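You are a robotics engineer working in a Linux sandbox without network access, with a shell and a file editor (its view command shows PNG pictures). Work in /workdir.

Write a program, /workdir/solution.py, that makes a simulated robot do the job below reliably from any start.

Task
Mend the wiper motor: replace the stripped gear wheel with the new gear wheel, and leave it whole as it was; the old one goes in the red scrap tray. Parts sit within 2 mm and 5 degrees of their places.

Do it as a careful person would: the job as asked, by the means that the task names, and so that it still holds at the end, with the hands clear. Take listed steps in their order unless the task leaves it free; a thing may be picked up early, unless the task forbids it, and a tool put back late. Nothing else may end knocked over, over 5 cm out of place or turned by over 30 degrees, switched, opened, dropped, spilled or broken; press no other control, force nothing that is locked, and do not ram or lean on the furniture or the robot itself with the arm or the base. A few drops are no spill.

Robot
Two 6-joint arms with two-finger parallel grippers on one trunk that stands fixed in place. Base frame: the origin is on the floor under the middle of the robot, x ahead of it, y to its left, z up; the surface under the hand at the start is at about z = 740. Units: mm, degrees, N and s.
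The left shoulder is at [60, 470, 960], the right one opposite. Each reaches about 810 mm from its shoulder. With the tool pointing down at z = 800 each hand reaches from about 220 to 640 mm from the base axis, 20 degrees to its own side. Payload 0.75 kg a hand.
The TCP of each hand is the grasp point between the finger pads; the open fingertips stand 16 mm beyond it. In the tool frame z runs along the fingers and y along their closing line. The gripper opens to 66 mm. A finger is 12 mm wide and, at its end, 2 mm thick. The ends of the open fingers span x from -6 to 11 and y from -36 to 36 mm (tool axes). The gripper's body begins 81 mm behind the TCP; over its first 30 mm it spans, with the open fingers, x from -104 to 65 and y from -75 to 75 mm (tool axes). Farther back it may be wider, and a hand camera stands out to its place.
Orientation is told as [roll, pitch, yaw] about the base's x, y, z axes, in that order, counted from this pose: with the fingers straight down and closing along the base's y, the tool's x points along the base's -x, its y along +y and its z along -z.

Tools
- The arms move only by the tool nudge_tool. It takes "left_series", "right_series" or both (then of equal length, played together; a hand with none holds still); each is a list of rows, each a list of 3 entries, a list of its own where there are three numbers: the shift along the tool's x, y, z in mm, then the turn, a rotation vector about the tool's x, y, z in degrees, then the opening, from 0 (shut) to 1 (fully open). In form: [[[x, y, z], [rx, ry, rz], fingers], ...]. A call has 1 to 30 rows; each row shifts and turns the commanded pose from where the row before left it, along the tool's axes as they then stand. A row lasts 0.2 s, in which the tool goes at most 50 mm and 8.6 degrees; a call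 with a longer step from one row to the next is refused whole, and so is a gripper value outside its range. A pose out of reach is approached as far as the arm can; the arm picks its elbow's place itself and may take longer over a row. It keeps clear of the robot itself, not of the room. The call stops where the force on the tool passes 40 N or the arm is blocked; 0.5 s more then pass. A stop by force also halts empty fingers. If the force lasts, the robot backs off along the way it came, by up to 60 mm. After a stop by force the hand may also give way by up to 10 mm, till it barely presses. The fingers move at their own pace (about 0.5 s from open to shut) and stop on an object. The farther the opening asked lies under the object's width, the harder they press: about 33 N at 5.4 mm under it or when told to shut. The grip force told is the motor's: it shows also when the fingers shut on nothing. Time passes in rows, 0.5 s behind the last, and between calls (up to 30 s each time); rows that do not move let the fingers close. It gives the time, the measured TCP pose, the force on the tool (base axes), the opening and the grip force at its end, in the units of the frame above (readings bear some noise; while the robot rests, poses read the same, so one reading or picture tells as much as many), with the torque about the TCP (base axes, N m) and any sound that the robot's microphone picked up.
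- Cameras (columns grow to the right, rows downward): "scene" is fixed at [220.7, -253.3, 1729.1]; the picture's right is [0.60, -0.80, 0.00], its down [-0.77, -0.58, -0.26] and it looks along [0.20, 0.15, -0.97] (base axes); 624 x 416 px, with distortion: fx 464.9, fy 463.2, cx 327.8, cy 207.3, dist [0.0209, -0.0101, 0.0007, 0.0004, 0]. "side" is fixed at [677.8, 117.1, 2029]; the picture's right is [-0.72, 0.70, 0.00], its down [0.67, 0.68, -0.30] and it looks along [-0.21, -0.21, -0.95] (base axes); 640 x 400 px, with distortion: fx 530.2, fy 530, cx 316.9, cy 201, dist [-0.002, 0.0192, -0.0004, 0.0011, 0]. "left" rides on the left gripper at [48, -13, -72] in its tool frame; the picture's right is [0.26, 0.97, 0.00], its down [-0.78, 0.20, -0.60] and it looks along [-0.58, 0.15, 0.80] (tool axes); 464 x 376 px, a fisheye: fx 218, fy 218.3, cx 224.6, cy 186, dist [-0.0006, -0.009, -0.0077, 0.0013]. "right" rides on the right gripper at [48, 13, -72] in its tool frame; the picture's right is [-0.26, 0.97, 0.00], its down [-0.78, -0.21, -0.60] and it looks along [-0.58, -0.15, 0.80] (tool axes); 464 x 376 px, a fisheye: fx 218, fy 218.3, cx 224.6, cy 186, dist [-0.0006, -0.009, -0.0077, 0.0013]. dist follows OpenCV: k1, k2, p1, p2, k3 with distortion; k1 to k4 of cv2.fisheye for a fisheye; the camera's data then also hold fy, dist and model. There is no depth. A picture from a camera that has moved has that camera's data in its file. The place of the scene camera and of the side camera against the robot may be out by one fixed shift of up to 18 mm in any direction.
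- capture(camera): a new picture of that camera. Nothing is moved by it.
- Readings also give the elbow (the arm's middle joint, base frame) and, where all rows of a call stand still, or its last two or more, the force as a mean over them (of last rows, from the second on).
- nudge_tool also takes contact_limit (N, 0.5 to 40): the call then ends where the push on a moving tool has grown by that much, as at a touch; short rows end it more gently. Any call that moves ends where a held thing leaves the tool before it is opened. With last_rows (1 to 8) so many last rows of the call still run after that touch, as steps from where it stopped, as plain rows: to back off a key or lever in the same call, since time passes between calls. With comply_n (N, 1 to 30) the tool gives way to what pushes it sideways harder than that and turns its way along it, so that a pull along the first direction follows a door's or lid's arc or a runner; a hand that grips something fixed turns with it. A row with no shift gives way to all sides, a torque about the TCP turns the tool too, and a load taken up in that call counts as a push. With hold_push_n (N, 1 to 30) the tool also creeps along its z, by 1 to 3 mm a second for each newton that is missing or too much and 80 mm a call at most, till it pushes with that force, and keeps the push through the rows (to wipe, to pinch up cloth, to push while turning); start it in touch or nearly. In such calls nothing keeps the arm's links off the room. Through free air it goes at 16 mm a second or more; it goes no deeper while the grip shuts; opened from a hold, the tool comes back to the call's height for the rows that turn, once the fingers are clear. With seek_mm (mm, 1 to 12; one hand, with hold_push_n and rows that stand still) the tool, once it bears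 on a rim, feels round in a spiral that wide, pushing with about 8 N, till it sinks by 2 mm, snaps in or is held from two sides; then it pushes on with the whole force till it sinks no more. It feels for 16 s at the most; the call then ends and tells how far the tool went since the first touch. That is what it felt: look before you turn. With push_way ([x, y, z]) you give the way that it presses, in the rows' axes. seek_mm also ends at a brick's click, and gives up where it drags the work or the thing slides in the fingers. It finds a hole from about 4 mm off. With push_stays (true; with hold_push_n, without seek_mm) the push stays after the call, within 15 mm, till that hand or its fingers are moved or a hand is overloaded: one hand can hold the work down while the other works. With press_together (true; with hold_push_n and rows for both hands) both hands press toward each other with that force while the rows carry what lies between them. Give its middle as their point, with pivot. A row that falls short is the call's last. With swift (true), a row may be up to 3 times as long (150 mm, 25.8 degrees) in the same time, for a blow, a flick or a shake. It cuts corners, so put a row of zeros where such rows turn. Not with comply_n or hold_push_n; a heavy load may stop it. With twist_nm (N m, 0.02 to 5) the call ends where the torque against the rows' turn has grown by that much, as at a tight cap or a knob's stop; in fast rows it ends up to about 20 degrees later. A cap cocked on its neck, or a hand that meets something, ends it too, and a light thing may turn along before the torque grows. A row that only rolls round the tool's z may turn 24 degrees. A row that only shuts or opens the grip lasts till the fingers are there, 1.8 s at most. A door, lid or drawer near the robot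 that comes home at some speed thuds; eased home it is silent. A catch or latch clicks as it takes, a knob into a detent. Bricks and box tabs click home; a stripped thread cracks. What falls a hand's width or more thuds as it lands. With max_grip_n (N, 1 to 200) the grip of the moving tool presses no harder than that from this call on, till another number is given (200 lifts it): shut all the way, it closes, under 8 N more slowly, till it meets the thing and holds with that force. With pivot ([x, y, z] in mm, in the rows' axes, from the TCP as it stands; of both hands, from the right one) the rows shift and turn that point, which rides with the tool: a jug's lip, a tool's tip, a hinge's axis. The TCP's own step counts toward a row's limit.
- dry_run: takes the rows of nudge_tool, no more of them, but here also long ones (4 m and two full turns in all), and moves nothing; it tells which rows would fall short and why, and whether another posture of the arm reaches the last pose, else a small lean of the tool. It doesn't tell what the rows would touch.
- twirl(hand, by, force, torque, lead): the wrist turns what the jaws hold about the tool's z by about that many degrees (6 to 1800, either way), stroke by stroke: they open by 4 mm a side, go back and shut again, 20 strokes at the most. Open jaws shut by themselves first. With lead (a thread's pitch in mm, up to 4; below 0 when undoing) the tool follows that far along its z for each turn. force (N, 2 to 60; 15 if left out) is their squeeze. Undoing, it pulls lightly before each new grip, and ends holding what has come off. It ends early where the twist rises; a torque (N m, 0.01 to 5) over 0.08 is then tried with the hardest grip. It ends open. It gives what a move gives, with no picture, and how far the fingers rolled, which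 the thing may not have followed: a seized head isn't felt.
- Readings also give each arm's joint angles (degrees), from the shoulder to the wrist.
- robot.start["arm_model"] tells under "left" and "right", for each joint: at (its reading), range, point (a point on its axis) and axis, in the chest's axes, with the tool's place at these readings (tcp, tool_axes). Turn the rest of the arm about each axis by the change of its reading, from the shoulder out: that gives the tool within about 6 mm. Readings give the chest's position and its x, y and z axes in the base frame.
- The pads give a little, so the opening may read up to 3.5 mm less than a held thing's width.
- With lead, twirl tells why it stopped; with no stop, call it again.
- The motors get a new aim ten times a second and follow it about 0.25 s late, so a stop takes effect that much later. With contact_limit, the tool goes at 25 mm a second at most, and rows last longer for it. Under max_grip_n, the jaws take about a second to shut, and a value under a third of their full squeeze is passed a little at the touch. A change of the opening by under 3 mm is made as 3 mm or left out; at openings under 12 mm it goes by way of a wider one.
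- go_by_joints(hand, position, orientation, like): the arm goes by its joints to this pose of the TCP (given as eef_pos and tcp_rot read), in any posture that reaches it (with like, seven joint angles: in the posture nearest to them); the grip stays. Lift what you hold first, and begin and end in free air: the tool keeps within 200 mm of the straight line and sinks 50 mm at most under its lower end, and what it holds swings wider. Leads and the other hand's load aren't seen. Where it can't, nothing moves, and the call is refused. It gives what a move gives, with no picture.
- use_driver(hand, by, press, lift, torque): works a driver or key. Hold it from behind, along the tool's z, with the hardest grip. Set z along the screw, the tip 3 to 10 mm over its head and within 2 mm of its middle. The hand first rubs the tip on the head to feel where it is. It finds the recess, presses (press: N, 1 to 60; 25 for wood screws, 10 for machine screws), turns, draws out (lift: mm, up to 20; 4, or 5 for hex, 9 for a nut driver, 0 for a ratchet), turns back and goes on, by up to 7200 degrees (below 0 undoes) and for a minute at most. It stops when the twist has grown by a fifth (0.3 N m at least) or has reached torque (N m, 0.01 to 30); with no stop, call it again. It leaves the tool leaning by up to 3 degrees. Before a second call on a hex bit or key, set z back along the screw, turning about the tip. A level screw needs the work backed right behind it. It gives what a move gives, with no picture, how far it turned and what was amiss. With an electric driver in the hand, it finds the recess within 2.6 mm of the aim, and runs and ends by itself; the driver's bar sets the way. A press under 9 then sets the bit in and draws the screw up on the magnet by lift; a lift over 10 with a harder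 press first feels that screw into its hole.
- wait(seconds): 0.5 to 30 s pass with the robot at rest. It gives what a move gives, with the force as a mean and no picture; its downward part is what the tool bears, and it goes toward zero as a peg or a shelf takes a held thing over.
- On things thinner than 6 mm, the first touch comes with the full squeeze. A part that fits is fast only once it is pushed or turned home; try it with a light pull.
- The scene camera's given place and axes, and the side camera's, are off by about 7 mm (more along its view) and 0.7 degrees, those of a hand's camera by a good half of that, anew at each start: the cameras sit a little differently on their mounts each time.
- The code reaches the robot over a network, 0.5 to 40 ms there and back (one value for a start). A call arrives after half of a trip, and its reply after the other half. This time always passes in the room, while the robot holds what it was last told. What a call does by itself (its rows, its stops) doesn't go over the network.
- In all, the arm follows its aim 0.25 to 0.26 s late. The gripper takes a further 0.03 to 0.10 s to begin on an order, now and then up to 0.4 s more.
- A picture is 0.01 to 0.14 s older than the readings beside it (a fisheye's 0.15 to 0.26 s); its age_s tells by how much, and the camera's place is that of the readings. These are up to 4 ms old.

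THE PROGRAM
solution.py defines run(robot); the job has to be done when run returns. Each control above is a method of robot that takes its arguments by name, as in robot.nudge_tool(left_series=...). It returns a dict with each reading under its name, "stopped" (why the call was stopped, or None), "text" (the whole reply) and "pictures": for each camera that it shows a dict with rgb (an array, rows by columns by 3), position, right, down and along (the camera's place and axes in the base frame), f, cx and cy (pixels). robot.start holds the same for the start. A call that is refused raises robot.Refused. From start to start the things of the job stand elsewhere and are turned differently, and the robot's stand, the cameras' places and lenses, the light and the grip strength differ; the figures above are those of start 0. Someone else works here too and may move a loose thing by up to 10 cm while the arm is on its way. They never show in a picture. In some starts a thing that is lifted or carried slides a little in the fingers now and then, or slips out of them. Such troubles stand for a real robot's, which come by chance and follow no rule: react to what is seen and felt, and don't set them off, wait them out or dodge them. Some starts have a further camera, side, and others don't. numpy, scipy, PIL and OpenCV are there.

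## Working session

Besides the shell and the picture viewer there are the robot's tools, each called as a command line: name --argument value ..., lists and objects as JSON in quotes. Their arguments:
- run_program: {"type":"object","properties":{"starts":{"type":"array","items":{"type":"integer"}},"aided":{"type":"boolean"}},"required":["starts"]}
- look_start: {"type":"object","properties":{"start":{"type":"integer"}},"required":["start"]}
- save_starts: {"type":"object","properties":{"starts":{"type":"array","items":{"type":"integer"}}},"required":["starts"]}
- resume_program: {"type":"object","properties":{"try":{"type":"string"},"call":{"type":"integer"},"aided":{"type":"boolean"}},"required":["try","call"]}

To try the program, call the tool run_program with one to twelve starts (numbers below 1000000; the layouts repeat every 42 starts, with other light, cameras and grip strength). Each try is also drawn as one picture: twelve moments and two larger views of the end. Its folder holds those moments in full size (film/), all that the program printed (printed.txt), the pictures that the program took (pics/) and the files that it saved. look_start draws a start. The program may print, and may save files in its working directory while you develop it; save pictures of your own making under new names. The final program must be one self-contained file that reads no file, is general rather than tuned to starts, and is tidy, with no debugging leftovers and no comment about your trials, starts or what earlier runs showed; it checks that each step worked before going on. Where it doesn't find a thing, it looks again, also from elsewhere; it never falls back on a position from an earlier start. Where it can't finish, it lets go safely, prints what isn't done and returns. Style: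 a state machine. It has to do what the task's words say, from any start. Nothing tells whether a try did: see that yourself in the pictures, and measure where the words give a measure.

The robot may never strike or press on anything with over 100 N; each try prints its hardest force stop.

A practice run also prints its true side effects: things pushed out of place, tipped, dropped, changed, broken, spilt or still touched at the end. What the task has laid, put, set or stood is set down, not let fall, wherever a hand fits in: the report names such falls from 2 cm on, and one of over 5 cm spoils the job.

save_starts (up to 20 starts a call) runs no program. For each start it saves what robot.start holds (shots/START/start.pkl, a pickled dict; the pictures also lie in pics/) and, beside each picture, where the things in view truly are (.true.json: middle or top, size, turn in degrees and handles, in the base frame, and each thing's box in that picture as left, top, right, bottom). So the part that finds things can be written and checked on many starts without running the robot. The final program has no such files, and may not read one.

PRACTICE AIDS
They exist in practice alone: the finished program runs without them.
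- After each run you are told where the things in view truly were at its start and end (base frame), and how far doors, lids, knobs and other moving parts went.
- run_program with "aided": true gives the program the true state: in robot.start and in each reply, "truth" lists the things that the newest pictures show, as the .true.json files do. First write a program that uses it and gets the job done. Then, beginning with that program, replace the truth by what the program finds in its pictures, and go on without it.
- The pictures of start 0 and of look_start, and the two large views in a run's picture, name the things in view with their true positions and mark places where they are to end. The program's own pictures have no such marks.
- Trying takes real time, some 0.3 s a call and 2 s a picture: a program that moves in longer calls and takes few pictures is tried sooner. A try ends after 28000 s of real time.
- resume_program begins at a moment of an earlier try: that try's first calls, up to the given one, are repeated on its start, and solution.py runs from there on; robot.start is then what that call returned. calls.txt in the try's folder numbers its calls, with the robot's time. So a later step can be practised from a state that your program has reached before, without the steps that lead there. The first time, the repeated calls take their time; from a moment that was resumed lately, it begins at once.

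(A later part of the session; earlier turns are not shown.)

run_program --starts '[200,201,202,203,204,205,206,207,208,209,210,211]' --aided true

```text
start 200: the program ran to its end; ended at 308 s after 285 calls; force stops 0; side effects: none; picture: runs/035_start200/film.png
truly, at the start (base frame, mm): new gear wheel middle [293.0, -217.0, 779.0], turned -54.0 degrees; gear case cover middle [327.0, 9.0, 805.0], turned -90.0 degrees; scrap top [407.0, -215.0, 756.0], turned -90.0 degrees; wiper motor middle [342.0, -37.0, 778.0], turned -90.0 degrees; yellow work board middle [352.0, -10.0, 761.0], turned -90.0 degrees; red scrap tray middle [407.0, -215.0, 767.0], turned -90.0 degrees
truly, at the end (base frame, mm): new gear wheel middle [328.0, 10.0, 783.0], turned -43.0 degrees; gear case cover middle [328.0, 10.0, 805.0], turned -93.0 degrees; stripped gear wheel middle [407.0, -214.0, 783.0], turned -110.0 degrees; scrap top [407.0, -215.0, 756.0], turned -90.0 degrees; wiper motor middle [341.0, -37.0, 778.0], turned -91.0 degrees; red scrap tray middle [407.0, -215.0, 767.0], turned -90.0 degrees; yellow work board middle [352.0, -10.0, 761.0], turned -90.0 degrees; wiper motor leaflet middle [715.0, 19.0, 873.0], turned -93.0 degrees
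done: the motor is mended and the old wheel is scrapped
appr:cov park:cov appr:con park:con appr:str scra:str appr:new inse:new appr:con inse:con appr:cov inse:cov with:cov looks 101

start 201: the program ran to its end; ended at 347 s after 314 calls; force stops 0; side effects: none; picture: runs/035_start201/film.png
truly, at the start (base frame, mm): new gear wheel middle [309.0, -256.0, 779.0], turned 103.0 degrees; gear case cover middle [377.0, 9.0, 805.0], turned -90.0 degrees; scrap top [457.0, -215.0, 756.0], turned -90.0 degrees; red scrap tray middle [457.0, -215.0, 767.0], turned -90.0 degrees; wiper motor middle [392.0, -37.0, 778.0], turned -90.0 degrees; yellow work board middle [402.0, -10.0, 761.0], turned -90.0 degrees
truly, at the end (base frame, mm): new gear wheel middle [378.0, 10.0, 783.0], turned 126.0 degrees; gear case cover middle [378.0, 10.0, 805.0], turned -90.0 degrees; stripped gear wheel middle [454.0, -216.0, 783.0], turned -122.0 degrees; scrap top [457.0, -215.0, 756.0], turned -90.0 degrees; wiper motor middle [392.0, -37.0, 778.0], turned -91.0 degrees; red scrap tray middle [457.0, -215.0, 767.0], turned -90.0 degrees; yellow work board middle [402.0, -10.0, 761.0], turned -90.0 degrees
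done: the motor is mended and the old wheel is scrapped
appr:cov park:cov appr:con park:con appr:str scra:str appr:new inse:new appr:con inse:con appr:cov inse:cov with:cov looks 114

start 202: the program ran to its end; ended at 480 s after 445 calls; force stops 0; side effects: none; picture: runs/035_start202/film.png
truly, at the start (base frame, mm): new gear wheel middle [321.0, -53.0, 779.0], turned 166.0 degrees; gear case cover middle [427.0, -41.0, 805.0], turned -90.0 degrees; scrap top [507.0, -265.0, 756.0], turned -90.0 degrees; wiper motor middle [442.0, -87.0, 778.0], turned -90.0 degrees; yellow work board middle [452.0, -60.0, 761.0], turned -90.0 degrees; red scrap tray middle [507.0, -265.0, 767.0], turned -90.0 degrees
truly, at the end (base frame, mm): new gear wheel middle [427.0, -41.0, 783.0], turned 178.0 degrees; gear case cover middle [427.0, -41.0, 805.0], turned -89.0 degrees; stripped gear wheel middle [508.0, -264.0, 783.0], turned -116.0 degrees; scrap top [507.0, -265.0, 756.0], turned -90.0 degrees; wiper motor middle [441.0, -87.0, 778.0], turned -91.0 degrees; yellow work board middle [452.0, -60.0, 761.0], turned -90.0 degrees; red scrap tray middle [507.0, -265.0, 767.0], turned -90.0 degrees
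stopped: stopped in row 5 (right hand): the held thing left the tool; the commanded pose is now the measured one
stopped: stopped in row 8 (right hand): the held thing left the tool; the commanded pose is now the measured one
done: the motor is mended and the old wheel is scrapped
appr:cov park:cov appr:con park:con reco:con appr:con park:con appr:str scra:str appr:new reco:new appr:new inse:new appr:con inse:con appr:cov appr:cov inse:cov with:cov looks 152

start 203: the program ran to its end; ended at 306 s after 274 calls; force stops 0; side effects: none; picture: runs/035_start203/film.png
truly, at the start (base frame, mm): new gear wheel middle [321.0, -279.0, 779.0], turned -26.0 degrees; gear case cover middle [427.0, -41.0, 805.0], turned -90.0 degrees; scrap top [507.0, -265.0, 756.0], turned -90.0 degrees; wiper motor middle [442.0, -87.0, 778.0], turned -90.0 degrees; yellow work board middle [452.0, -60.0, 761.0], turned -90.0 degrees; red scrap tray middle [507.0, -265.0, 767.0], turned -90.0 degrees
truly, at the end (base frame, mm): new gear wheel middle [427.0, -40.0, 783.0], turned -15.0 degrees; gear case cover middle [428.0, -40.0, 805.0], turned -86.0 degrees; stripped gear wheel middle [505.0, -264.0, 783.0], turned -120.0 degrees; scrap top [507.0, -265.0, 756.0], turned -90.0 degrees; wiper motor middle [442.0, -87.0, 778.0], turned -91.0 degrees; yellow work board middle [452.0, -60.0, 761.0], turned -90.0 degrees; red scrap tray middle [507.0, -265.0, 767.0], turned -90.0 degrees
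done: the motor is mended and the old wheel is scrapped
appr:cov park:cov appr:con park:con appr:str scra:str appr:new inse:new appr:con inse:con appr:cov inse:cov with:cov looks 94

start 204: the program ran to its end; ended at 372 s after 360 calls; force stops 0; side effects: none; picture: runs/035_start204/film.png
truly, at the start (base frame, mm): new gear wheel middle [286.0, -206.0, 779.0], turned 28.0 degrees; gear case cover middle [377.0, 9.0, 805.0], turned -90.0 degrees; scrap top [457.0, -215.0, 756.0], turned -90.0 degrees; wiper motor middle [392.0, -37.0, 778.0], turned -90.0 degrees; yellow work board middle [402.0, -10.0, 761.0], turned -90.0 degrees; red scrap tray middle [457.0, -215.0, 767.0], turned -90.0 degrees; wiper motor leaflet middle [730.0, 7.0, 873.0], turned -83.0 degrees
truly, at the end (base frame, mm): new gear wheel middle [378.0, 10.0, 783.0], turned 36.0 degrees; gear case cover middle [378.0, 10.0, 805.0], turned -91.0 degrees; stripped gear wheel middle [460.0, -211.0, 783.0], turned -106.0 degrees; scrap top [457.0, -215.0, 756.0], turned -90.0 degrees; wiper motor middle [392.0, -37.0, 778.0], turned -91.0 degrees; red scrap tray middle [457.0, -215.0, 767.0], turned -90.0 degrees; yellow work board middle [402.0, -10.0, 761.0], turned -90.0 degrees
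stopped: stopped in row 1 (right hand): the held thing left the tool; the commanded pose is now the measured one
done: the motor is mended and the old wheel is scrapped
appr:cov park:cov appr:con park:con appr:str reco:str appr:str scra:str appr:new inse:new appr:con inse:con appr:cov inse:cov with:cov looks 135

start 205: the program ran to its end; ended at 365 s after 339 calls; force stops 0; side effects: none; picture: runs/035_start205/film.png
truly, at the start (base frame, mm): new gear wheel middle [334.0, -306.0, 761.0], turned 116.0 degrees; gear case cover middle [377.0, 9.0, 805.0], turned -90.0 degrees; scrap top [457.0, -215.0, 756.0], turned -90.0 degrees; wiper motor middle [392.0, -37.0, 778.0], turned -90.0 degrees; yellow work board middle [402.0, -10.0, 761.0], turned -90.0 degrees; red scrap tray middle [457.0, -215.0, 767.0], turned -90.0 degrees
truly, at the end (base frame, mm): new gear wheel middle [377.0, 10.0, 783.0], turned -142.0 degrees; gear case cover middle [377.0, 9.0, 805.0], turned -91.0 degrees; stripped gear wheel middle [458.0, -210.0, 783.0], turned -134.0 degrees; scrap top [457.0, -215.0, 756.0], turned -90.0 degrees; wiper motor middle [391.0, -37.0, 778.0], turned -91.0 degrees; red scrap tray middle [457.0, -215.0, 767.0], turned -90.0 degrees; yellow work board middle [402.0, -10.0, 761.0], turned -90.0 degrees
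stopped: stopped in row 9 (right hand): the held thing left the tool; the commanded pose is now the measured one
done: the motor is mended and the old wheel is scrapped
appr:cov park:cov appr:con park:con appr:str scra:str reco:str appr:str scra:str appr:new inse:new appr:con inse:con appr:cov inse:cov with:cov looks 120

start 206: the program ran to its end; ended at 310 s after 278 calls; force stops 0; side effects: none; picture: runs/035_start206/film.png
truly, at the start (base frame, mm): new gear wheel middle [323.0, -300.0, 779.0], turned 30.0 degrees; gear case cover middle [427.0, -41.0, 805.0], turned -90.0 degrees; scrap top [507.0, -265.0, 756.0], turned -90.0 degrees; red scrap tray middle [507.0, -265.0, 767.0], turned -90.0 degrees; wiper motor middle [442.0, -87.0, 778.0], turned -90.0 degrees; yellow work board middle [452.0, -60.0, 761.0], turned -90.0 degrees
truly, at the end (base frame, mm): new gear wheel middle [428.0, -40.0, 783.0], turned 50.0 degrees; gear case cover middle [428.0, -41.0, 805.0], turned -87.0 degrees; stripped gear wheel middle [508.0, -265.0, 783.0], turned -118.0 degrees; scrap top [507.0, -265.0, 756.0], turned -90.0 degrees; wiper motor middle [442.0, -87.0, 778.0], turned -91.0 degrees; yellow work board middle [452.0, -60.0, 761.0], turned -90.0 degrees; red scrap tray middle [507.0, -265.0, 767.0], turned -90.0 degrees
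done: the motor is mended and the old wheel is scrapped
appr:cov park:cov appr:con park:con appr:str scra:str appr:new inse:new appr:con inse:con appr:cov inse:cov with:cov looks 96

start 207: the program ran to its end; ended at 361 s after 332 calls; force stops 0; side effects: none; picture: runs/035_start207/film.png
truly, at the start (base frame, mm): new gear wheel middle [315.0, -153.0, 779.0], turned 117.0 degrees; gear case cover middle [427.0, -41.0, 805.0], turned -90.0 degrees; scrap top [507.0, -265.0, 756.0], turned -90.0 degrees; wiper motor middle [442.0, -87.0, 778.0], turned -90.0 degrees; yellow work board middle [452.0, -60.0, 761.0], turned -90.0 degrees; red scrap tray middle [507.0, -265.0, 767.0], turned -90.0 degrees
truly, at the end (base frame, mm): new gear wheel middle [427.0, -41.0, 783.0], turned 118.0 degrees; gear case cover middle [427.0, -41.0, 805.0], turned -86.0 degrees; stripped gear wheel middle [505.0, -265.0, 783.0], turned -118.0 degrees; scrap top [507.0, -265.0, 756.0], turned -90.0 degrees; wiper motor middle [441.0, -87.0, 778.0], turned -90.0 degrees; yellow work board middle [452.0, -60.0, 761.0], turned -90.0 degrees; red scrap tray middle [507.0, -265.0, 767.0], turned -90.0 degrees
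done: the motor is mended and the old wheel is scrapped
appr:cov park:cov appr:con park:con appr:str scra:str appr:new inse:new appr:con inse:con appr:cov inse:cov with:cov looks 124

start 208: the program ran to its end; ended at 359 s after 333 calls; force stops 0; side effects: none; picture: runs/035_start208/film.png
truly, at the start (base frame, mm): new gear wheel middle [285.0, -173.0, 779.0], turned 115.0 degrees; gear case cover middle [377.0, 9.0, 805.0], turned -90.0 degrees; scrap top [457.0, -215.0, 756.0], turned -90.0 degrees; wiper motor middle [392.0, -37.0, 778.0], turned -90.0 degrees; yellow work board middle [402.0, -10.0, 761.0], turned -90.0 degrees; red scrap tray middle [457.0, -215.0, 767.0], turned -90.0 degrees; wiper motor leaflet middle [753.0, 18.0, 873.0], turned -96.0 degrees
truly, at the end (base frame, mm): new gear wheel middle [378.0, 9.0, 783.0], turned 123.0 degrees; gear case cover middle [377.0, 8.0, 805.0], turned -92.0 degrees; stripped gear wheel middle [458.0, -215.0, 783.0], turned -119.0 degrees; scrap top [457.0, -215.0, 756.0], turned -90.0 degrees; wiper motor middle [391.0, -38.0, 778.0], turned -91.0 degrees; red scrap tray middle [457.0, -215.0, 767.0], turned -90.0 degrees; yellow work board middle [402.0, -10.0, 761.0], turned -90.0 degrees
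done: the motor is mended and the old wheel is scrapped
appr:cov park:cov appr:con park:con appr:str scra:str appr:new inse:new appr:con inse:con appr:cov inse:cov with:cov looks 124

start 209: the program ran to its end; ended at 410 s after 377 calls; force stops 1, the hardest at 40 N; side effects: none; picture: runs/035_start209/film.png
truly, at the start (base frame, mm): new gear wheel middle [319.0, -243.0, 779.0], turned 7.0 degrees; gear case cover middle [377.0, 9.0, 805.0], turned -90.0 degrees; scrap top [457.0, -215.0, 756.0], turned -90.0 degrees; red scrap tray middle [457.0, -215.0, 767.0], turned -90.0 degrees; wiper motor middle [392.0, -37.0, 778.0], turned -90.0 degrees; yellow work board middle [402.0, -10.0, 761.0], turned -90.0 degrees; wiper motor leaflet middle [710.0, -19.0, 873.0], turned -92.0 degrees
truly, at the end (base frame, mm): new gear wheel middle [378.0, 10.0, 783.0], turned 27.0 degrees; gear case cover middle [378.0, 10.0, 805.0], turned -94.0 degrees; stripped gear wheel middle [457.0, -214.0, 783.0], turned -120.0 degrees; scrap top [457.0, -215.0, 756.0], turned -90.0 degrees; wiper motor middle [392.0, -36.0, 778.0], turned -91.0 degrees; red scrap tray middle [457.0, -215.0, 767.0], turned -90.0 degrees; yellow work board middle [402.0, -10.0, 761.0], turned -90.0 degrees; wiper motor leaflet middle [710.0, -19.0, 873.0], turned -92.0 degrees
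stopped: stopped in row 11 (right hand): the force on the tool passed its limit at 40 N (the readings are from after the stop); the commanded pose is now the measured one
done: the motor is mended and the old wheel is scrapped
appr:cov park:cov appr:con park:con appr:str scra:str appr:new inse:new appr:con inse:con reco:con appr:con inse:con appr:cov inse:cov with:cov looks 139

start 210: the program ran to its end; ended at 321 s after 298 calls; force stops 0; side effects: none; picture: runs/035_start210/film.png
truly, at the start (base frame, mm): new gear wheel middle [321.0, -183.0, 779.0], turned -94.0 degrees; gear case cover middle [427.0, -41.0, 805.0], turned -90.0 degrees; scrap top [507.0, -265.0, 756.0], turned -90.0 degrees; wiper motor middle [442.0, -87.0, 778.0], turned -90.0 degrees; red scrap tray middle [507.0, -265.0, 767.0], turned -90.0 degrees; yellow work board middle [452.0, -60.0, 761.0], turned -90.0 degrees
truly, at the end (base frame, mm): new gear wheel middle [428.0, -40.0, 783.0], turned -92.0 degrees; gear case cover middle [427.0, -40.0, 805.0], turned -86.0 degrees; stripped gear wheel middle [506.0, -266.0, 783.0], turned -116.0 degrees; scrap top [507.0, -265.0, 756.0], turned -90.0 degrees; wiper motor middle [441.0, -87.0, 778.0], turned -91.0 degrees; yellow work board middle [452.0, -60.0, 761.0], turned -90.0 degrees; red scrap tray middle [507.0, -265.0, 767.0], turned -90.0 degrees
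done: the motor is mended and the old wheel is scrapped
appr:cov park:cov appr:con park:con appr:str scra:str appr:new inse:new appr:con inse:con appr:cov inse:cov with:cov looks 107

start 211: the program ran to its end; ended at 335 s after 306 calls; force stops 0; side effects: none; picture: runs/035_start211/film.png
truly, at the start (base frame, mm): new gear wheel middle [336.0, -230.0, 779.0], turned 155.0 degrees; gear case cover middle [377.0, 9.0, 805.0], turned -90.0 degrees; scrap top [457.0, -215.0, 756.0], turned -90.0 degrees; red scrap tray middle [457.0, -215.0, 767.0], turned -90.0 degrees; wiper motor middle [392.0, -37.0, 778.0], turned -90.0 degrees; yellow work board middle [402.0, -10.0, 761.0], turned -90.0 degrees
truly, at the end (base frame, mm): new gear wheel middle [378.0, 10.0, 783.0], turned 173.0 degrees; gear case cover middle [378.0, 10.0, 805.0], turned -91.0 degrees; stripped gear wheel middle [456.0, -213.0, 783.0], turned -108.0 degrees; scrap top [457.0, -215.0, 756.0], turned -90.0 degrees; wiper motor middle [392.0, -37.0, 778.0], turned -91.0 degrees; red scrap tray middle [457.0, -215.0, 767.0], turned -90.0 degrees; yellow work board middle [402.0, -10.0, 761.0], turned -90.0 degrees
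stopped: stopped in row 9 (right hand): the held thing left the tool; the commanded pose is now the measured one
done: the motor is mended and the old wheel is scrapped
appr:cov park:cov appr:con reco:con appr:con park:con appr:str scra:str appr:new inse:new appr:con inse:con appr:cov inse:cov with:cov looks 108
```

```bash
cd /workdir && ls && ls src dev && wc -l src/* && cat mk.sh && cat dev/tt.sh
```

```text
dev
mk.sh
pics
runs
shots
solution.py
src
start0
dev:
a.png
b.png
ba.py
base.py
c.png
cal.py
cam.py
cases.txt
colstat.py
drops.py
dumplog.py
ed.py
edge.py
ends.py
exp1.py
exp2.py
exp3.py
exp4.py
fing.pkl
fing.py
fm.py
kin.py
lib.py
lst.py
mkres.py
model0.py
mont.py
moved.py
ov.py
rl.py
show.py
showc.py
showlm.py
showrec.py
slips.py
src_023
src_030
stat.py
statm.py
sum.py
t1.py
t2.py
t3.py
t4.py
t_all.py
t_board.py
t_chain.py
t_dry.py
t_dry2.py
t_fb.py
t_flip.py
t_hold.py
t_home.py
t_k.py
t_k2.py
t_k3.py
t_lm.py
t_lm2.py
t_lm3.py
t_new.py
t_new2.py
t_new3.py
t_new4.py
t_off.py
t_park.py
t_reach.py
t_rec.py
t_room.py
t_st.py
t_tray.py
t_x.py
tail.py
tr.sh
tt.sh
tv.sh
x_all.py
x_drop.py
x_dry.py
x_res.py
x_short.py
x_topple.py

src:
10_geometry.py
20_arm.py
30_picture.py
40_things.py
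50_hand.py
60_job.py
   76 src/10_geometry.py
  165 src/20_arm.py
  238 src/30_picture.py
  330 src/40_things.py
  377 src/50_hand.py
  382 src/60_job.py
 1568 total
#!/bin/sh
cd /workdir
if [ "$1" = final ]; then cat src/[1-6]0_*.py > solution.py; else cat src/[1-6]0_*.py dev/tail.py $1 > solution.py; fi
python3 -c "import ast;ast.parse(open('solution.py').read())"; wc -l solution.py
#!/bin/sh
# tt.sh RUN 'pattern' nth lines : compact trace from the nth match on
f=/workdir/runs/$1/trace.txt
n=$(grep -n "$2" $f | sed -n "${3:-1}p" | cut -d: -f1)
tail -n +$n $f | grep -v "miss \|would fall short" | sed 's/err.* lm / lm /; s/ mot .*\] g / g /; s/ w\[.*//; s/array(//g; s/  */ /g; s/gear wheel//' | cut -c1-170 | head -${4:-20}
```

```bash
cd /workdir && cat src/10_geometry.py src/20_arm.py
```

```text
"""Mend the wiper motor: swap the stripped gear wheel for the new one and close the case again.

All places are told in the board's frame: its origin lies under the gear case, x runs across the board away
from the robot, y along it, and z is the height over the floor.  Each picture of the right hand's camera is
fitted to the board and the motor, which tells where the fingertips truly are.  Units: mm, degrees, N.
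"""
from collections import namedtuple
from contextlib import suppress
from itertools import product

import cv2
import numpy as np
from scipy.spatial.transform import Rotation

UP = np.array([0.0, 0.0, 1.0])


# ---------------------------------------------------------------------------------------------- geometry

def turn(rotvec):
    return Rotation.from_rotvec(rotvec, degrees=True).as_matrix()


def rotvec(matrix):
    return Rotation.from_matrix(matrix).as_rotvec(degrees=True)


def frame(axes=np.eye(3), origin=(0, 0, 0)):
    pose = np.eye(4)
    pose[:3, :3], pose[:3, 3] = axes, origin
    return pose


def inverse(pose):
    return frame(pose[:3, :3].T, -pose[:3, :3].T @ pose[:3, 3])


def carry(pose, points):
    return np.asarray(points, float) @ pose[:3, :3].T + pose[:3, 3]


def offset(pose, step):
    """The pose shifted by step[:3] and turned about its own origin by step[3:], both in the parent's axes."""
    step = np.asarray(step, float)
    axes = turn(step[3:]) @ pose[:3, :3] if len(step) > 3 else pose[:3, :3]
    return frame(axes, pose[:3, 3] + step[:3])


def difference(start, end):
    """The step with which offset() leads from start to end."""
    return np.r_[end[:3, 3] - start[:3, 3], rotvec(end[:3, :3] @ start[:3, :3].T)]


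def length(vector):
    return float(np.linalg.norm(vector))


def unit(vectors):
    return vectors / (np.linalg.norm(vectors, axis=-1, keepdims=True) + 1e-12)


def angle(a, b):
    return float(np.degrees(np.arccos(np.clip(unit(a) @ unit(b), -1, 1))))


def swing(a, b):
    """The shortest turn that takes direction a to direction b."""
    axis = np.cross(a, b)
    return turn(unit(axis if length(axis) > 1e-9 else np.cross(a, [0.6, 0.8, 0.0])) * angle(a, b))


def square(axes):
    u, _, vt = np.linalg.svd(np.asarray(axes, float))
    return u @ vt


# --------------------------------------------------------------------------------------------------- arm

TOOL_DOWN = np.diag([-1.0, 1.0, -1.0])
TIP = frame(origin=(3.8, 0.0, 16.5))          # the middle between the fingertips, in the tool's frame
FULL_GAP = 66.0


def leaning(place, yaw, lean):
    """The tips at a place, pointing down and by lean degrees towards yaw."""
    return frame(turn(UP * yaw) @ turn([0, -lean, 0]) @ TOOL_DOWN, place)


def row_between(start, end, opening):
    """The row of nudge_tool that takes the tips from one pose to another."""
    step = TIP @ inverse(start) @ end @ inverse(TIP)
    return [step[:3, 3].tolist(), rotvec(step[:3, :3]).tolist(), float(opening)]


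class Arm:
    """Moves the fingertips of one arm, in the robot's base frame.

    Friction holds each joint until its command leads it by some angle, most of all the shoulder when it lifts,
    and the commands drift.  Both are learnt from the readings and made up for, so that the tips keep their line.
    """

    JOINTS = [0, 1, 3, 4, 5, 6]
    FINE = np.array([0.02, 0.03, 0.05, 0.1, 0.06, 0.2])         # travel too small to ask of a joint
    FRICTION = np.array([0.13, 0.3, 0.2, 0.1, 0.2, 0.15])       # the lead that sets a joint going
    STIFFNESS = np.array([4.0, 3.6, 5.2, 2.3, 2.3, 2.3])        # N m a degree

    def __init__(self, robot, side):
        self.robot, self.side = robot, side
        model = robot.start["arm_model"][side]
        chest = frame(square(np.transpose(robot.start["chest axes"])), robot.start["chest position"])
        self.zero = np.array(model["at"])[self.JOINTS]
        self.limits = np.array(model["range"])[self.JOINTS]
        self.pivots = carry(chest, np.array(model["point"])[self.JOINTS])
        self.axes = unit(np.array(model["axis"])[self.JOINTS]) @ chest[:3, :3].T
        self.home = chest @ frame(square(np.transpose(model["tool_axes"])), model["tcp"]) @ TIP
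        self.shoulder = self.pivots[1]
        self.bias = np.zeros(6)                 # from each joint's reading to its true angle
        self.drift, self.sounds = np.zeros(6), ""
        self.heave = 3.5                        # the lifting shoulder's further lead, for each metre of reach
        self.read(robot.start)
        self.command, self.opening = self.told, 1.0

    def read(self, reply):
        self.reply = reply
        axes = Rotation.from_euler("xyz", reply[self.side + "_tcp_rot"], degrees=True).as_matrix() @ TOOL_DOWN
        self.joints = np.array(reply[self.side + "_joint angles"])[self.JOINTS]
        self.note(frame(axes, reply[self.side + "_eef_pos"]) @ TIP)
        self.gap = reply[self.side + "_finger_gap"]
        self.sounds += reply["text"].partition("heard:")[2]

    def note(self, told):
        """Takes the pose of the tips as the motors tell it, and corrects it."""
        self.told, self.joints = told, self.solve(told, self.joints)[0] + self.bias
        self.pose = self.forward(self.joints)[0]

    def forward(self, joints):
        """The pose of the tips at these joint angles, and its change per degree of each joint."""
        chain, axes, pivots = np.eye(4), [], []
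        for axis, pivot, change in zip(self.axes, self.pivots, joints - self.zero):
            axes.append(chain[:3, :3] @ axis)
            pivots.append(carry(chain, pivot))
            spin = turn(axis * change)
            chain = chain @ frame(spin, pivot - spin @ pivot)
        pose = chain @ self.home
        return pose, np.vstack([np.radians(np.cross(axes, pose[:3, 3] - pivots)).T, np.transpose(axes)])

    def solve(self, pose, joints):
        """Joint angles for a pose, near the given ones, and how far they keep from their ends; 0 if there are none."""
        joints = np.array(joints, float)
        for _ in range(40):
            now, slope = self.forward(joints)
            change = np.linalg.solve(slope.T @ slope + 1e-4 * np.eye(6), slope.T @ difference(now, pose))
            joints += change / max(1.0, np.abs(change).max() / 12)
            if np.abs(change).max() < 2e-3:
                return joints, min(*(joints - self.limits[:, 0]), *(self.limits[:, 1] - joints), joints[2] - 8)
        return joints, 0.0

    def solve_afresh(self, pose):
        """As solve(), from the posture in which the arm reaches out to that place with the tool down."""
        away = pose[:3, 3] - self.shoulder
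        return self.solve(pose, [np.degrees(np.arctan2(away[1], away[0])), 10, 80, 0, 80, 0])

    def reaches(self, pose):
        """Whether the arm takes the pose with its joints well bent, and bent the usual way, and clear of the trunk."""
        joints, spare = self.solve_afresh(pose)
        if not (spare > 5 and joints[2] > 32 and abs(joints[3]) < 110 and joints[4] > 18 and abs(joints[5]) < 160):
            return False
        poses = [self.command] + [self.forward(step - self.bias)[0] for step in np.linspace(self.joints, joints, 9)]
        poses.append(offset(poses[-1], (-8, 0, -4)))
        rows = [row_between(start, end, max(0.6, self.opening)) for start, end in zip(poses, poses[1:])]
        return f" {len(rows)} (row" not in self.robot.dry_run(**{self.side + "_series": rows})["text"]

    def aim(self, joints, travel, push):
        """The command that takes each joint by its travel to these angles, and then pushes with a force."""
        pose, slope = self.forward(joints)
        going = np.sign(travel) * (np.abs(travel) > self.FINE)
        lead = self.drift + self.FRICTION * going + np.degrees(slope[:3]).T @ push / 1000 / self.STIFFNESS
        lead[1] -= (0.0, 0.1, 1.0)[1 - int(going[1])] * self.heave * length((pose[:3, 3] - self.shoulder)[:2]) / 1000
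        return self.forward(joints - self.bias + lead)[0]

    def send(self, poses):
        """Commands one row for each pose, or several where it is a long way."""
        rows = []
        for pose in poses:
            shift, spin, _ = row_between(self.command, pose, 0)
            parts = int(max(length(shift) / 45, length(spin) / 8)) + 1
            start, whole = self.command, difference(self.command, pose)
            for part in range(1, parts + 1):
                target = offset(start, whole * part / parts)
                rows.append(row_between(self.command, target, self.opening))
                self.command = target
        for first in range(0, len(rows), 30):
            self.read(self.robot.nudge_tool(**{self.side + "_series": rows[first:first + 30]}))
            if self.reply["stopped"] or "out of reach" in self.reply["text"]:
                self.halt(self.reply["stopped"] or "the arm fell short")

    def halt(self, reason):
        """After a call that was cut short, the commanded pose is where the arm stands."""
        self.command, self.drift = self.told, np.zeros(6)
        raise Stopped(reason)

    def move(self, goal, pace=25.0, push=None):
        """Goes straight to the goal, at most pace mm a row, and leaves the joints slack.

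        A move that may touch something is given a push, which may be nought; if it is held up, it teaches nothing.
        """
        start, way = self.pose, difference(self.pose, goal)
        count = int(max(length(way[:3]) / pace, length(way[3:]) / min(6.0, pace))) + 1
        end, spare = self.solve_afresh(goal) if length(way[3:]) > 30 else self.solve(goal, self.joints)
        if spare < 1.5:
            raise Stopped("the arm is at the end of its reach")
        path = [self.solve(frame(self.forward(guide)[0][:3, :3], place), guide)[0] for guide, place in
                zip(np.linspace(self.joints, end, count + 1), np.linspace(start[:3, 3], goal[:3, 3], count + 1))]
        span = max(1, int(np.ceil(count / max(1.0, length(way[:3]) / 12))))
        travels = [path[min(count, max(row, span))] - path[max(0, row - span)] for row in range(1, count + 1)]
        none = np.zeros(3)
        aims = [self.aim(path[0], travels[0], none)] * (count > 1)
        aims += [self.aim(joints, travel, none) for joints, travel in zip(path[1:], travels)]
        if push is not None and push.any():
            aims += [self.aim(path[-1], travels[-1], push * share) for share in (0.25, 0.5, 0.75, 1.0)]
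        self.send(aims + aims[-1:] * 3 + [self.aim(path[-1], np.zeros(6), none)])
        miss = length(difference(self.pose, goal)[:3])
        if push is None and miss > 14:
            self.send([self.told])
            self.halt("the arm was held up")
        if push is None or (not push.any() and miss < 0.35 * length(way[:3])):
            short = np.clip(path[-1] - self.joints, -0.8, 0.8) * (np.abs(travels[-1]) > self.FINE)
            if travels[-1][1] < 0:
                self.heave = np.clip(self.heave - 0.6 * short[1], 2.0, 6.0)
                short[1] *= 0.4
            self.drift = np.clip(self.drift + 0.6 * short, -2, 2)

    def fingers(self, gap):
        self.opening = min(1.0, gap / FULL_GAP)
        self.send([self.command] * 3)


class Stopped(Exception):
    """A move did not come to its end as it should."""
```

```bash
cd /workdir && cat src/30_picture.py
```

```text
# ---------------------------------------------------------------------------------------------- pictures

def brightness(rgb):
    return rgb.mean(-1)


def yellowness(rgb):
    return (2 * rgb[..., 1] - rgb[..., 0] - rgb[..., 2]) / (rgb.sum(-1) + 10)


def warmth(rgb):
    return (rgb[..., 1] - rgb[..., 2]) / (rgb[..., 1] + rgb[..., 2] + 10)


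def blueness(rgb):
    return (rgb[..., 2] - rgb[..., 0]) / (rgb[..., 2] + rgb[..., 0] + 20)


def redness(rgb):
    return (rgb[..., 0] - rgb[..., 1]) / (rgb[..., 0] + rgb[..., 1] + 20)


def ramp(value, none, full):
    return np.clip((value - none) / (full - none), 0, 1)


class Picture:
    """One picture of a hand camera, with its fisheye lens."""

    VIEW_RADIUS, LAST_ROW = 226, 275

    def __init__(self, data):
        self.rgb = cv2.GaussianBlur(np.asarray(data["rgb"], np.float32), (0, 0), 0.6)
        self.pose = frame(square(np.transpose([data["right"], data["down"], data["along"]])), data["position"])
        self.focal = np.array([data["f"], data["fy"]])
        self.centre = np.array([data["cx"], data["cy"]])
        self.bend = np.r_[data["dist"][3::-1], 1.0]
        self.hidden = np.ones(self.rgb.shape[:2], np.uint8)
        cv2.circle(self.hidden, tuple(self.centre.astype(int).tolist()), self.VIEW_RADIUS, 0, -1)
        self.hidden[self.LAST_ROW:] = 1

    def pixels(self, points):
        """Where points of the camera's frame show."""
        radius = np.hypot(points[..., 0], points[..., 1]) + 1e-9
        theta = np.minimum(np.arctan2(radius, points[..., 2]), 1.6)
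        scale = theta * np.polyval(self.bend, theta ** 2) / radius
        return points[..., :2] * scale[..., None] * self.focal + self.centre

    def rays(self, pixels):
        flat = (np.asarray(pixels, float) - self.centre) / self.focal
        radius = np.linalg.norm(flat, axis=-1, keepdims=True) + 1e-9
        theta = radius
        for _ in range(5):
            theta = radius / np.polyval(self.bend, theta ** 2)
        return np.concatenate([flat * np.sin(theta) / radius, np.cos(theta)], -1)

    def shape(self, pose, pieces, margin=0):
        """The mask of convex pieces, each a cloud of points in a frame with that pose."""
        mask = np.zeros(self.hidden.shape, np.uint8)
        for piece in pieces:
            points = carry(inverse(self.pose) @ pose, piece)
            points = points[unit(points)[:, 2] > 0.1]
            if len(points) > 2:
                hull = cv2.convexHull(self.pixels(points).round().astype(np.int32))
                cv2.fillConvexPoly(mask, hull, 1)
                if margin:
                    cv2.polylines(mask, [hull], True, 1, 2 * margin)
        return mask

    def hidden_by(self, things):
        mask = self.hidden.copy()
        for thing in things:
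            if thing.pose is not None:
                mask |= self.shape(thing.pose, thing.pieces, 2)
        return mask

    def colours(self, pixels):
        pixels = np.atleast_2d(pixels).astype(np.float32)
        maps = pixels.reshape(-1, pixels.shape[-2], 2)
        return cv2.remap(self.rgb, maps, None, cv2.INTER_LINEAR).reshape(pixels.shape[:-1] + (3,))

    def shows(self, pixels, hidden=None):
        hidden = self.hidden if hidden is None else hidden
        column, row = np.moveaxis(np.round(pixels).astype(int), -1, 0)
        rows, columns = hidden.shape
        inside = (column > 2) & (column < columns - 3) & (row > 2) & (row < rows - 3)
        return inside & (hidden[row.clip(0, rows - 1), column.clip(0, columns - 1)] == 0)

    def share(self, points, likeness, hidden=None):
        """The share of those points that show which have a colour; nothing where few of them show."""
        pixels = self.pixels(carry(inverse(self.pose), points))
        shown = self.shows(pixels, hidden)
        return likeness(self.colours(pixels))[shown].mean() if shown.mean() > 0.25 else np.nan

    def edges(self, pixels, normals, reach, test, grain):
        """Looks along each normal for the best edge that passes test(inner colour, outer colour).

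        Where the edge has teeth, grain pixels apart, the darkest colour along it counts: that finds their roots.
        """
        steps = 0.5 * np.arange(-6 - int(2 * reach), 7 + int(2 * reach))
        line = pixels[:, None] + normals[:, None] * steps[:, None]
        across = (normals[:, ::-1] * [-1, 1])[:, None] * np.maximum(2.5, grain)[:, None, None]
        samples = [self.colours(line + across * share) for share in (-0.4, -0.2, 0.0, 0.2, 0.4)]
        profile = np.min(samples, 0) if grain.any() else np.mean(samples, 0)
        jump = np.linalg.norm(profile[:, 4:-8] - profile[:, 8:-4], axis=2)
        steps = steps[6:-6]
        good = test(profile[:, 1:-11], profile[:, 11:-1]) & (jump > 8)
        good[:, 1:-1] &= (jump[:, 1:-1] >= jump[:, :-2]) & (jump[:, 1:-1] > jump[:, 2:])
        good[:, [0, -1]] = False
        score = good * np.sqrt(jump) * np.exp(-0.5 * (steps / reach) ** 2)
        rows, best = np.arange(len(pixels)), score.argmax(1).clip(1, len(steps) - 2)
        low, top, high = (jump[rows, best + k] for k in (-1, 0, 1))
        distance = steps[best] + 0.25 * (low - high) / np.minimum(low - 2 * top + high, -1e-6)
        return pixels + normals * distance[:, None], score[rows, best] > 0

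    def plan_view(self, height, hidden, cell):
        """The picture as seen from straight above on a level plane: places, colours, and which of them show."""
        x, y = np.meshgrid(*(np.arange(-450, 451, cell) + self.pose[k, 3] for k in (0, 1)), indexing="ij")
        places = np.stack([x, y, np.full(x.shape, height)], -1)
        pixels = self.pixels(carry(inverse(self.pose), places))
        steep = unit(places - self.pose[:3, 3])[..., 2] < -0.35
        return places, self.colours(pixels), steep & self.shows(pixels, hidden)


# A piece of outline: points, their tangents (anticlockwise round the inside, as the camera sees it),
# a test of the colours on its two sides, and the length of its teeth.
Edge = namedtuple("Edge", "points tangents test grain", defaults=[0.0])
# A rigid thing in a picture: place(parameters) is its pose in the camera's frame, outline(eye) its edges from there.
Body = namedtuple("Body", "picture place outline hidden")
Fit = namedtuple("Fit", "values found sought")


def stroke(start, end, count, test, margin=0.0):
    start, end = np.array(start, float), np.array(end, float)
    shares = margin + (1 - 2 * margin) * (np.arange(count) + 0.5) / count
    return Edge(start + (end - start) * shares[:, None], np.tile(unit(end - start), (count, 1)), test)


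def rectangle(xs, ys, z, spacing, test, margin=0.0):
    corners = np.array([(xs[0], ys[0], z), (xs[1], ys[0], z), (xs[1], ys[1], z), (xs[0], ys[1], z)], float)
    return [stroke(a, b, max(1, int(length(b - a) / spacing)), test, margin / length(b - a))
            for a, b in zip(corners, np.roll(corners, -1, 0))]


def ring(centre, radius, count, test=None, grain=0.0):
    turns = np.arange(count) * 2 * np.pi / count
    outward = np.stack([np.cos(turns), np.sin(turns), 0 * turns], 1)
    return Edge(np.array(centre, float) + radius * outward, np.cross(UP, outward), test, grain)


def only(edge, keep):
    return edge._replace(points=edge.points[keep], tangents=edge.tangents[keep])


def facing(edge, eye):
    """How squarely the wall under each point of a level outline faces the eye, from -1 to 1."""
    return (np.cross(edge.tangents, UP) * unit(eye - edge.points)).sum(1)


def far_side(edge, eye):
    return only(edge, facing(edge, eye) <= 0)


def near_side(edge, eye):
    return only(edge, facing(edge, eye) > 0)


def silhouette(bottom, top, eye):
    """The outline of a drum between two rings, as seen from any side."""
    edges = []
    for edge, side in ((bottom, -1), (top, 1)):
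        above = np.sign(eye[2] - edge.points[0, 2])
        edge = only(edge, facing(edge, eye) * above * side <= 0)
        edges.append(edge._replace(tangents=edge.tangents * above))
    return edges


def flanks(radius, bottom, top, test, eye):
    """The two straight edges of a drum's outline."""
    spread = np.degrees(np.arccos(min(1.0, radius / length(eye[:2]))))
    toward = radius * unit(eye * [1, 1, 0])
    return [stroke(*(turn(UP * side * spread) @ toward + UP * z for z in (bottom, top)[::side]),
                   int((top - bottom) / 3), test) for side in (1, -1) if spread and top - bottom > 5]


def beside(edge, tiers, eye):
    """The part of an edge that shows neither before nor behind any of these drums (radius, bottom, top)."""
    sight = edge.points - eye
    nearest, keep = -(sight[:, :2] @ eye[:2]) / (sight[:, :2] ** 2).sum(1), np.ones(len(sight), bool)
    for radius, *ends in tiers:
        reach = np.clip(nearest, *np.sort(np.subtract(ends, eye[2])[:, None] / sight[:, 2], 0))
        keep &= np.linalg.norm(eye[:2] + sight[:, :2] * reach[:, None], axis=1) > radius + 1
    return only(edge, keep)


def fit(bodies, prior, reaches):
    """Finds the parameters at which the bodies' outlines lie on their pictures' edges.

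    prior holds how far each parameter may be from zero; the edges are sought anew within each of the reaches.
    """
    prior = np.asarray(prior, float)
    values = np.zeros(len(prior))
    for reach in reaches:
        matches, sought = [], []
        for body in bodies:
            picture, pose = body.picture, body.place(values)
            parts = [(np.zeros((0, 3)), np.zeros((0, 2)), np.zeros((0, 2)))]
            sought.append(0)
            for edge in body.outline(inverse(pose)[:3, 3]):
                pixels = picture.pixels(carry(pose, edge.points))
                keep = picture.shows(pixels, body.hidden)
                if not keep.any():
                    continue
                edge, pixels = only(edge, keep), pixels[keep]
                along = (picture.pixels(carry(pose, edge.points + 0.1 * edge.tangents)) - pixels) / 0.1
                normals = unit(along)[:, ::-1] * [-1, 1]
                grain = edge.grain * np.linalg.norm(along, axis=1)
                found, good = picture.edges(pixels, normals, reach, edge.test, grain)
                good &= picture.shows(found, body.hidden)
                parts.append((edge.points[good], found[good], normals[good]))
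                sought[-1] += len(pixels)
            matches.append([np.concatenate(column) for column in zip(*parts)])

        def misses(trial):
            return [((body.picture.pixels(carry(body.place(trial), points)) - found) * normals).sum(1)
                    for body, (points, found, normals) in zip(bodies, matches)]

        scale = max(0.4, reach / 5)
        for _ in range(4):
            miss = np.concatenate(misses(values))
            slope = np.stack([np.concatenate(misses(values + step)) - miss
                              for step in 0.01 * np.eye(len(values))], 1) / 0.01
            weight = 1 / (1 + (miss / scale) ** 2) / (2 * scale) ** 2
            normal = slope.T @ (slope * weight[:, None]) + np.diag(prior ** -2)
            values = values - np.linalg.solve(normal, slope.T @ (weight * miss) + values / prior ** 2)
    return Fit(values, np.array([(np.abs(miss) < 1.0).sum() for miss in misses(values)]), np.array(sought))
```

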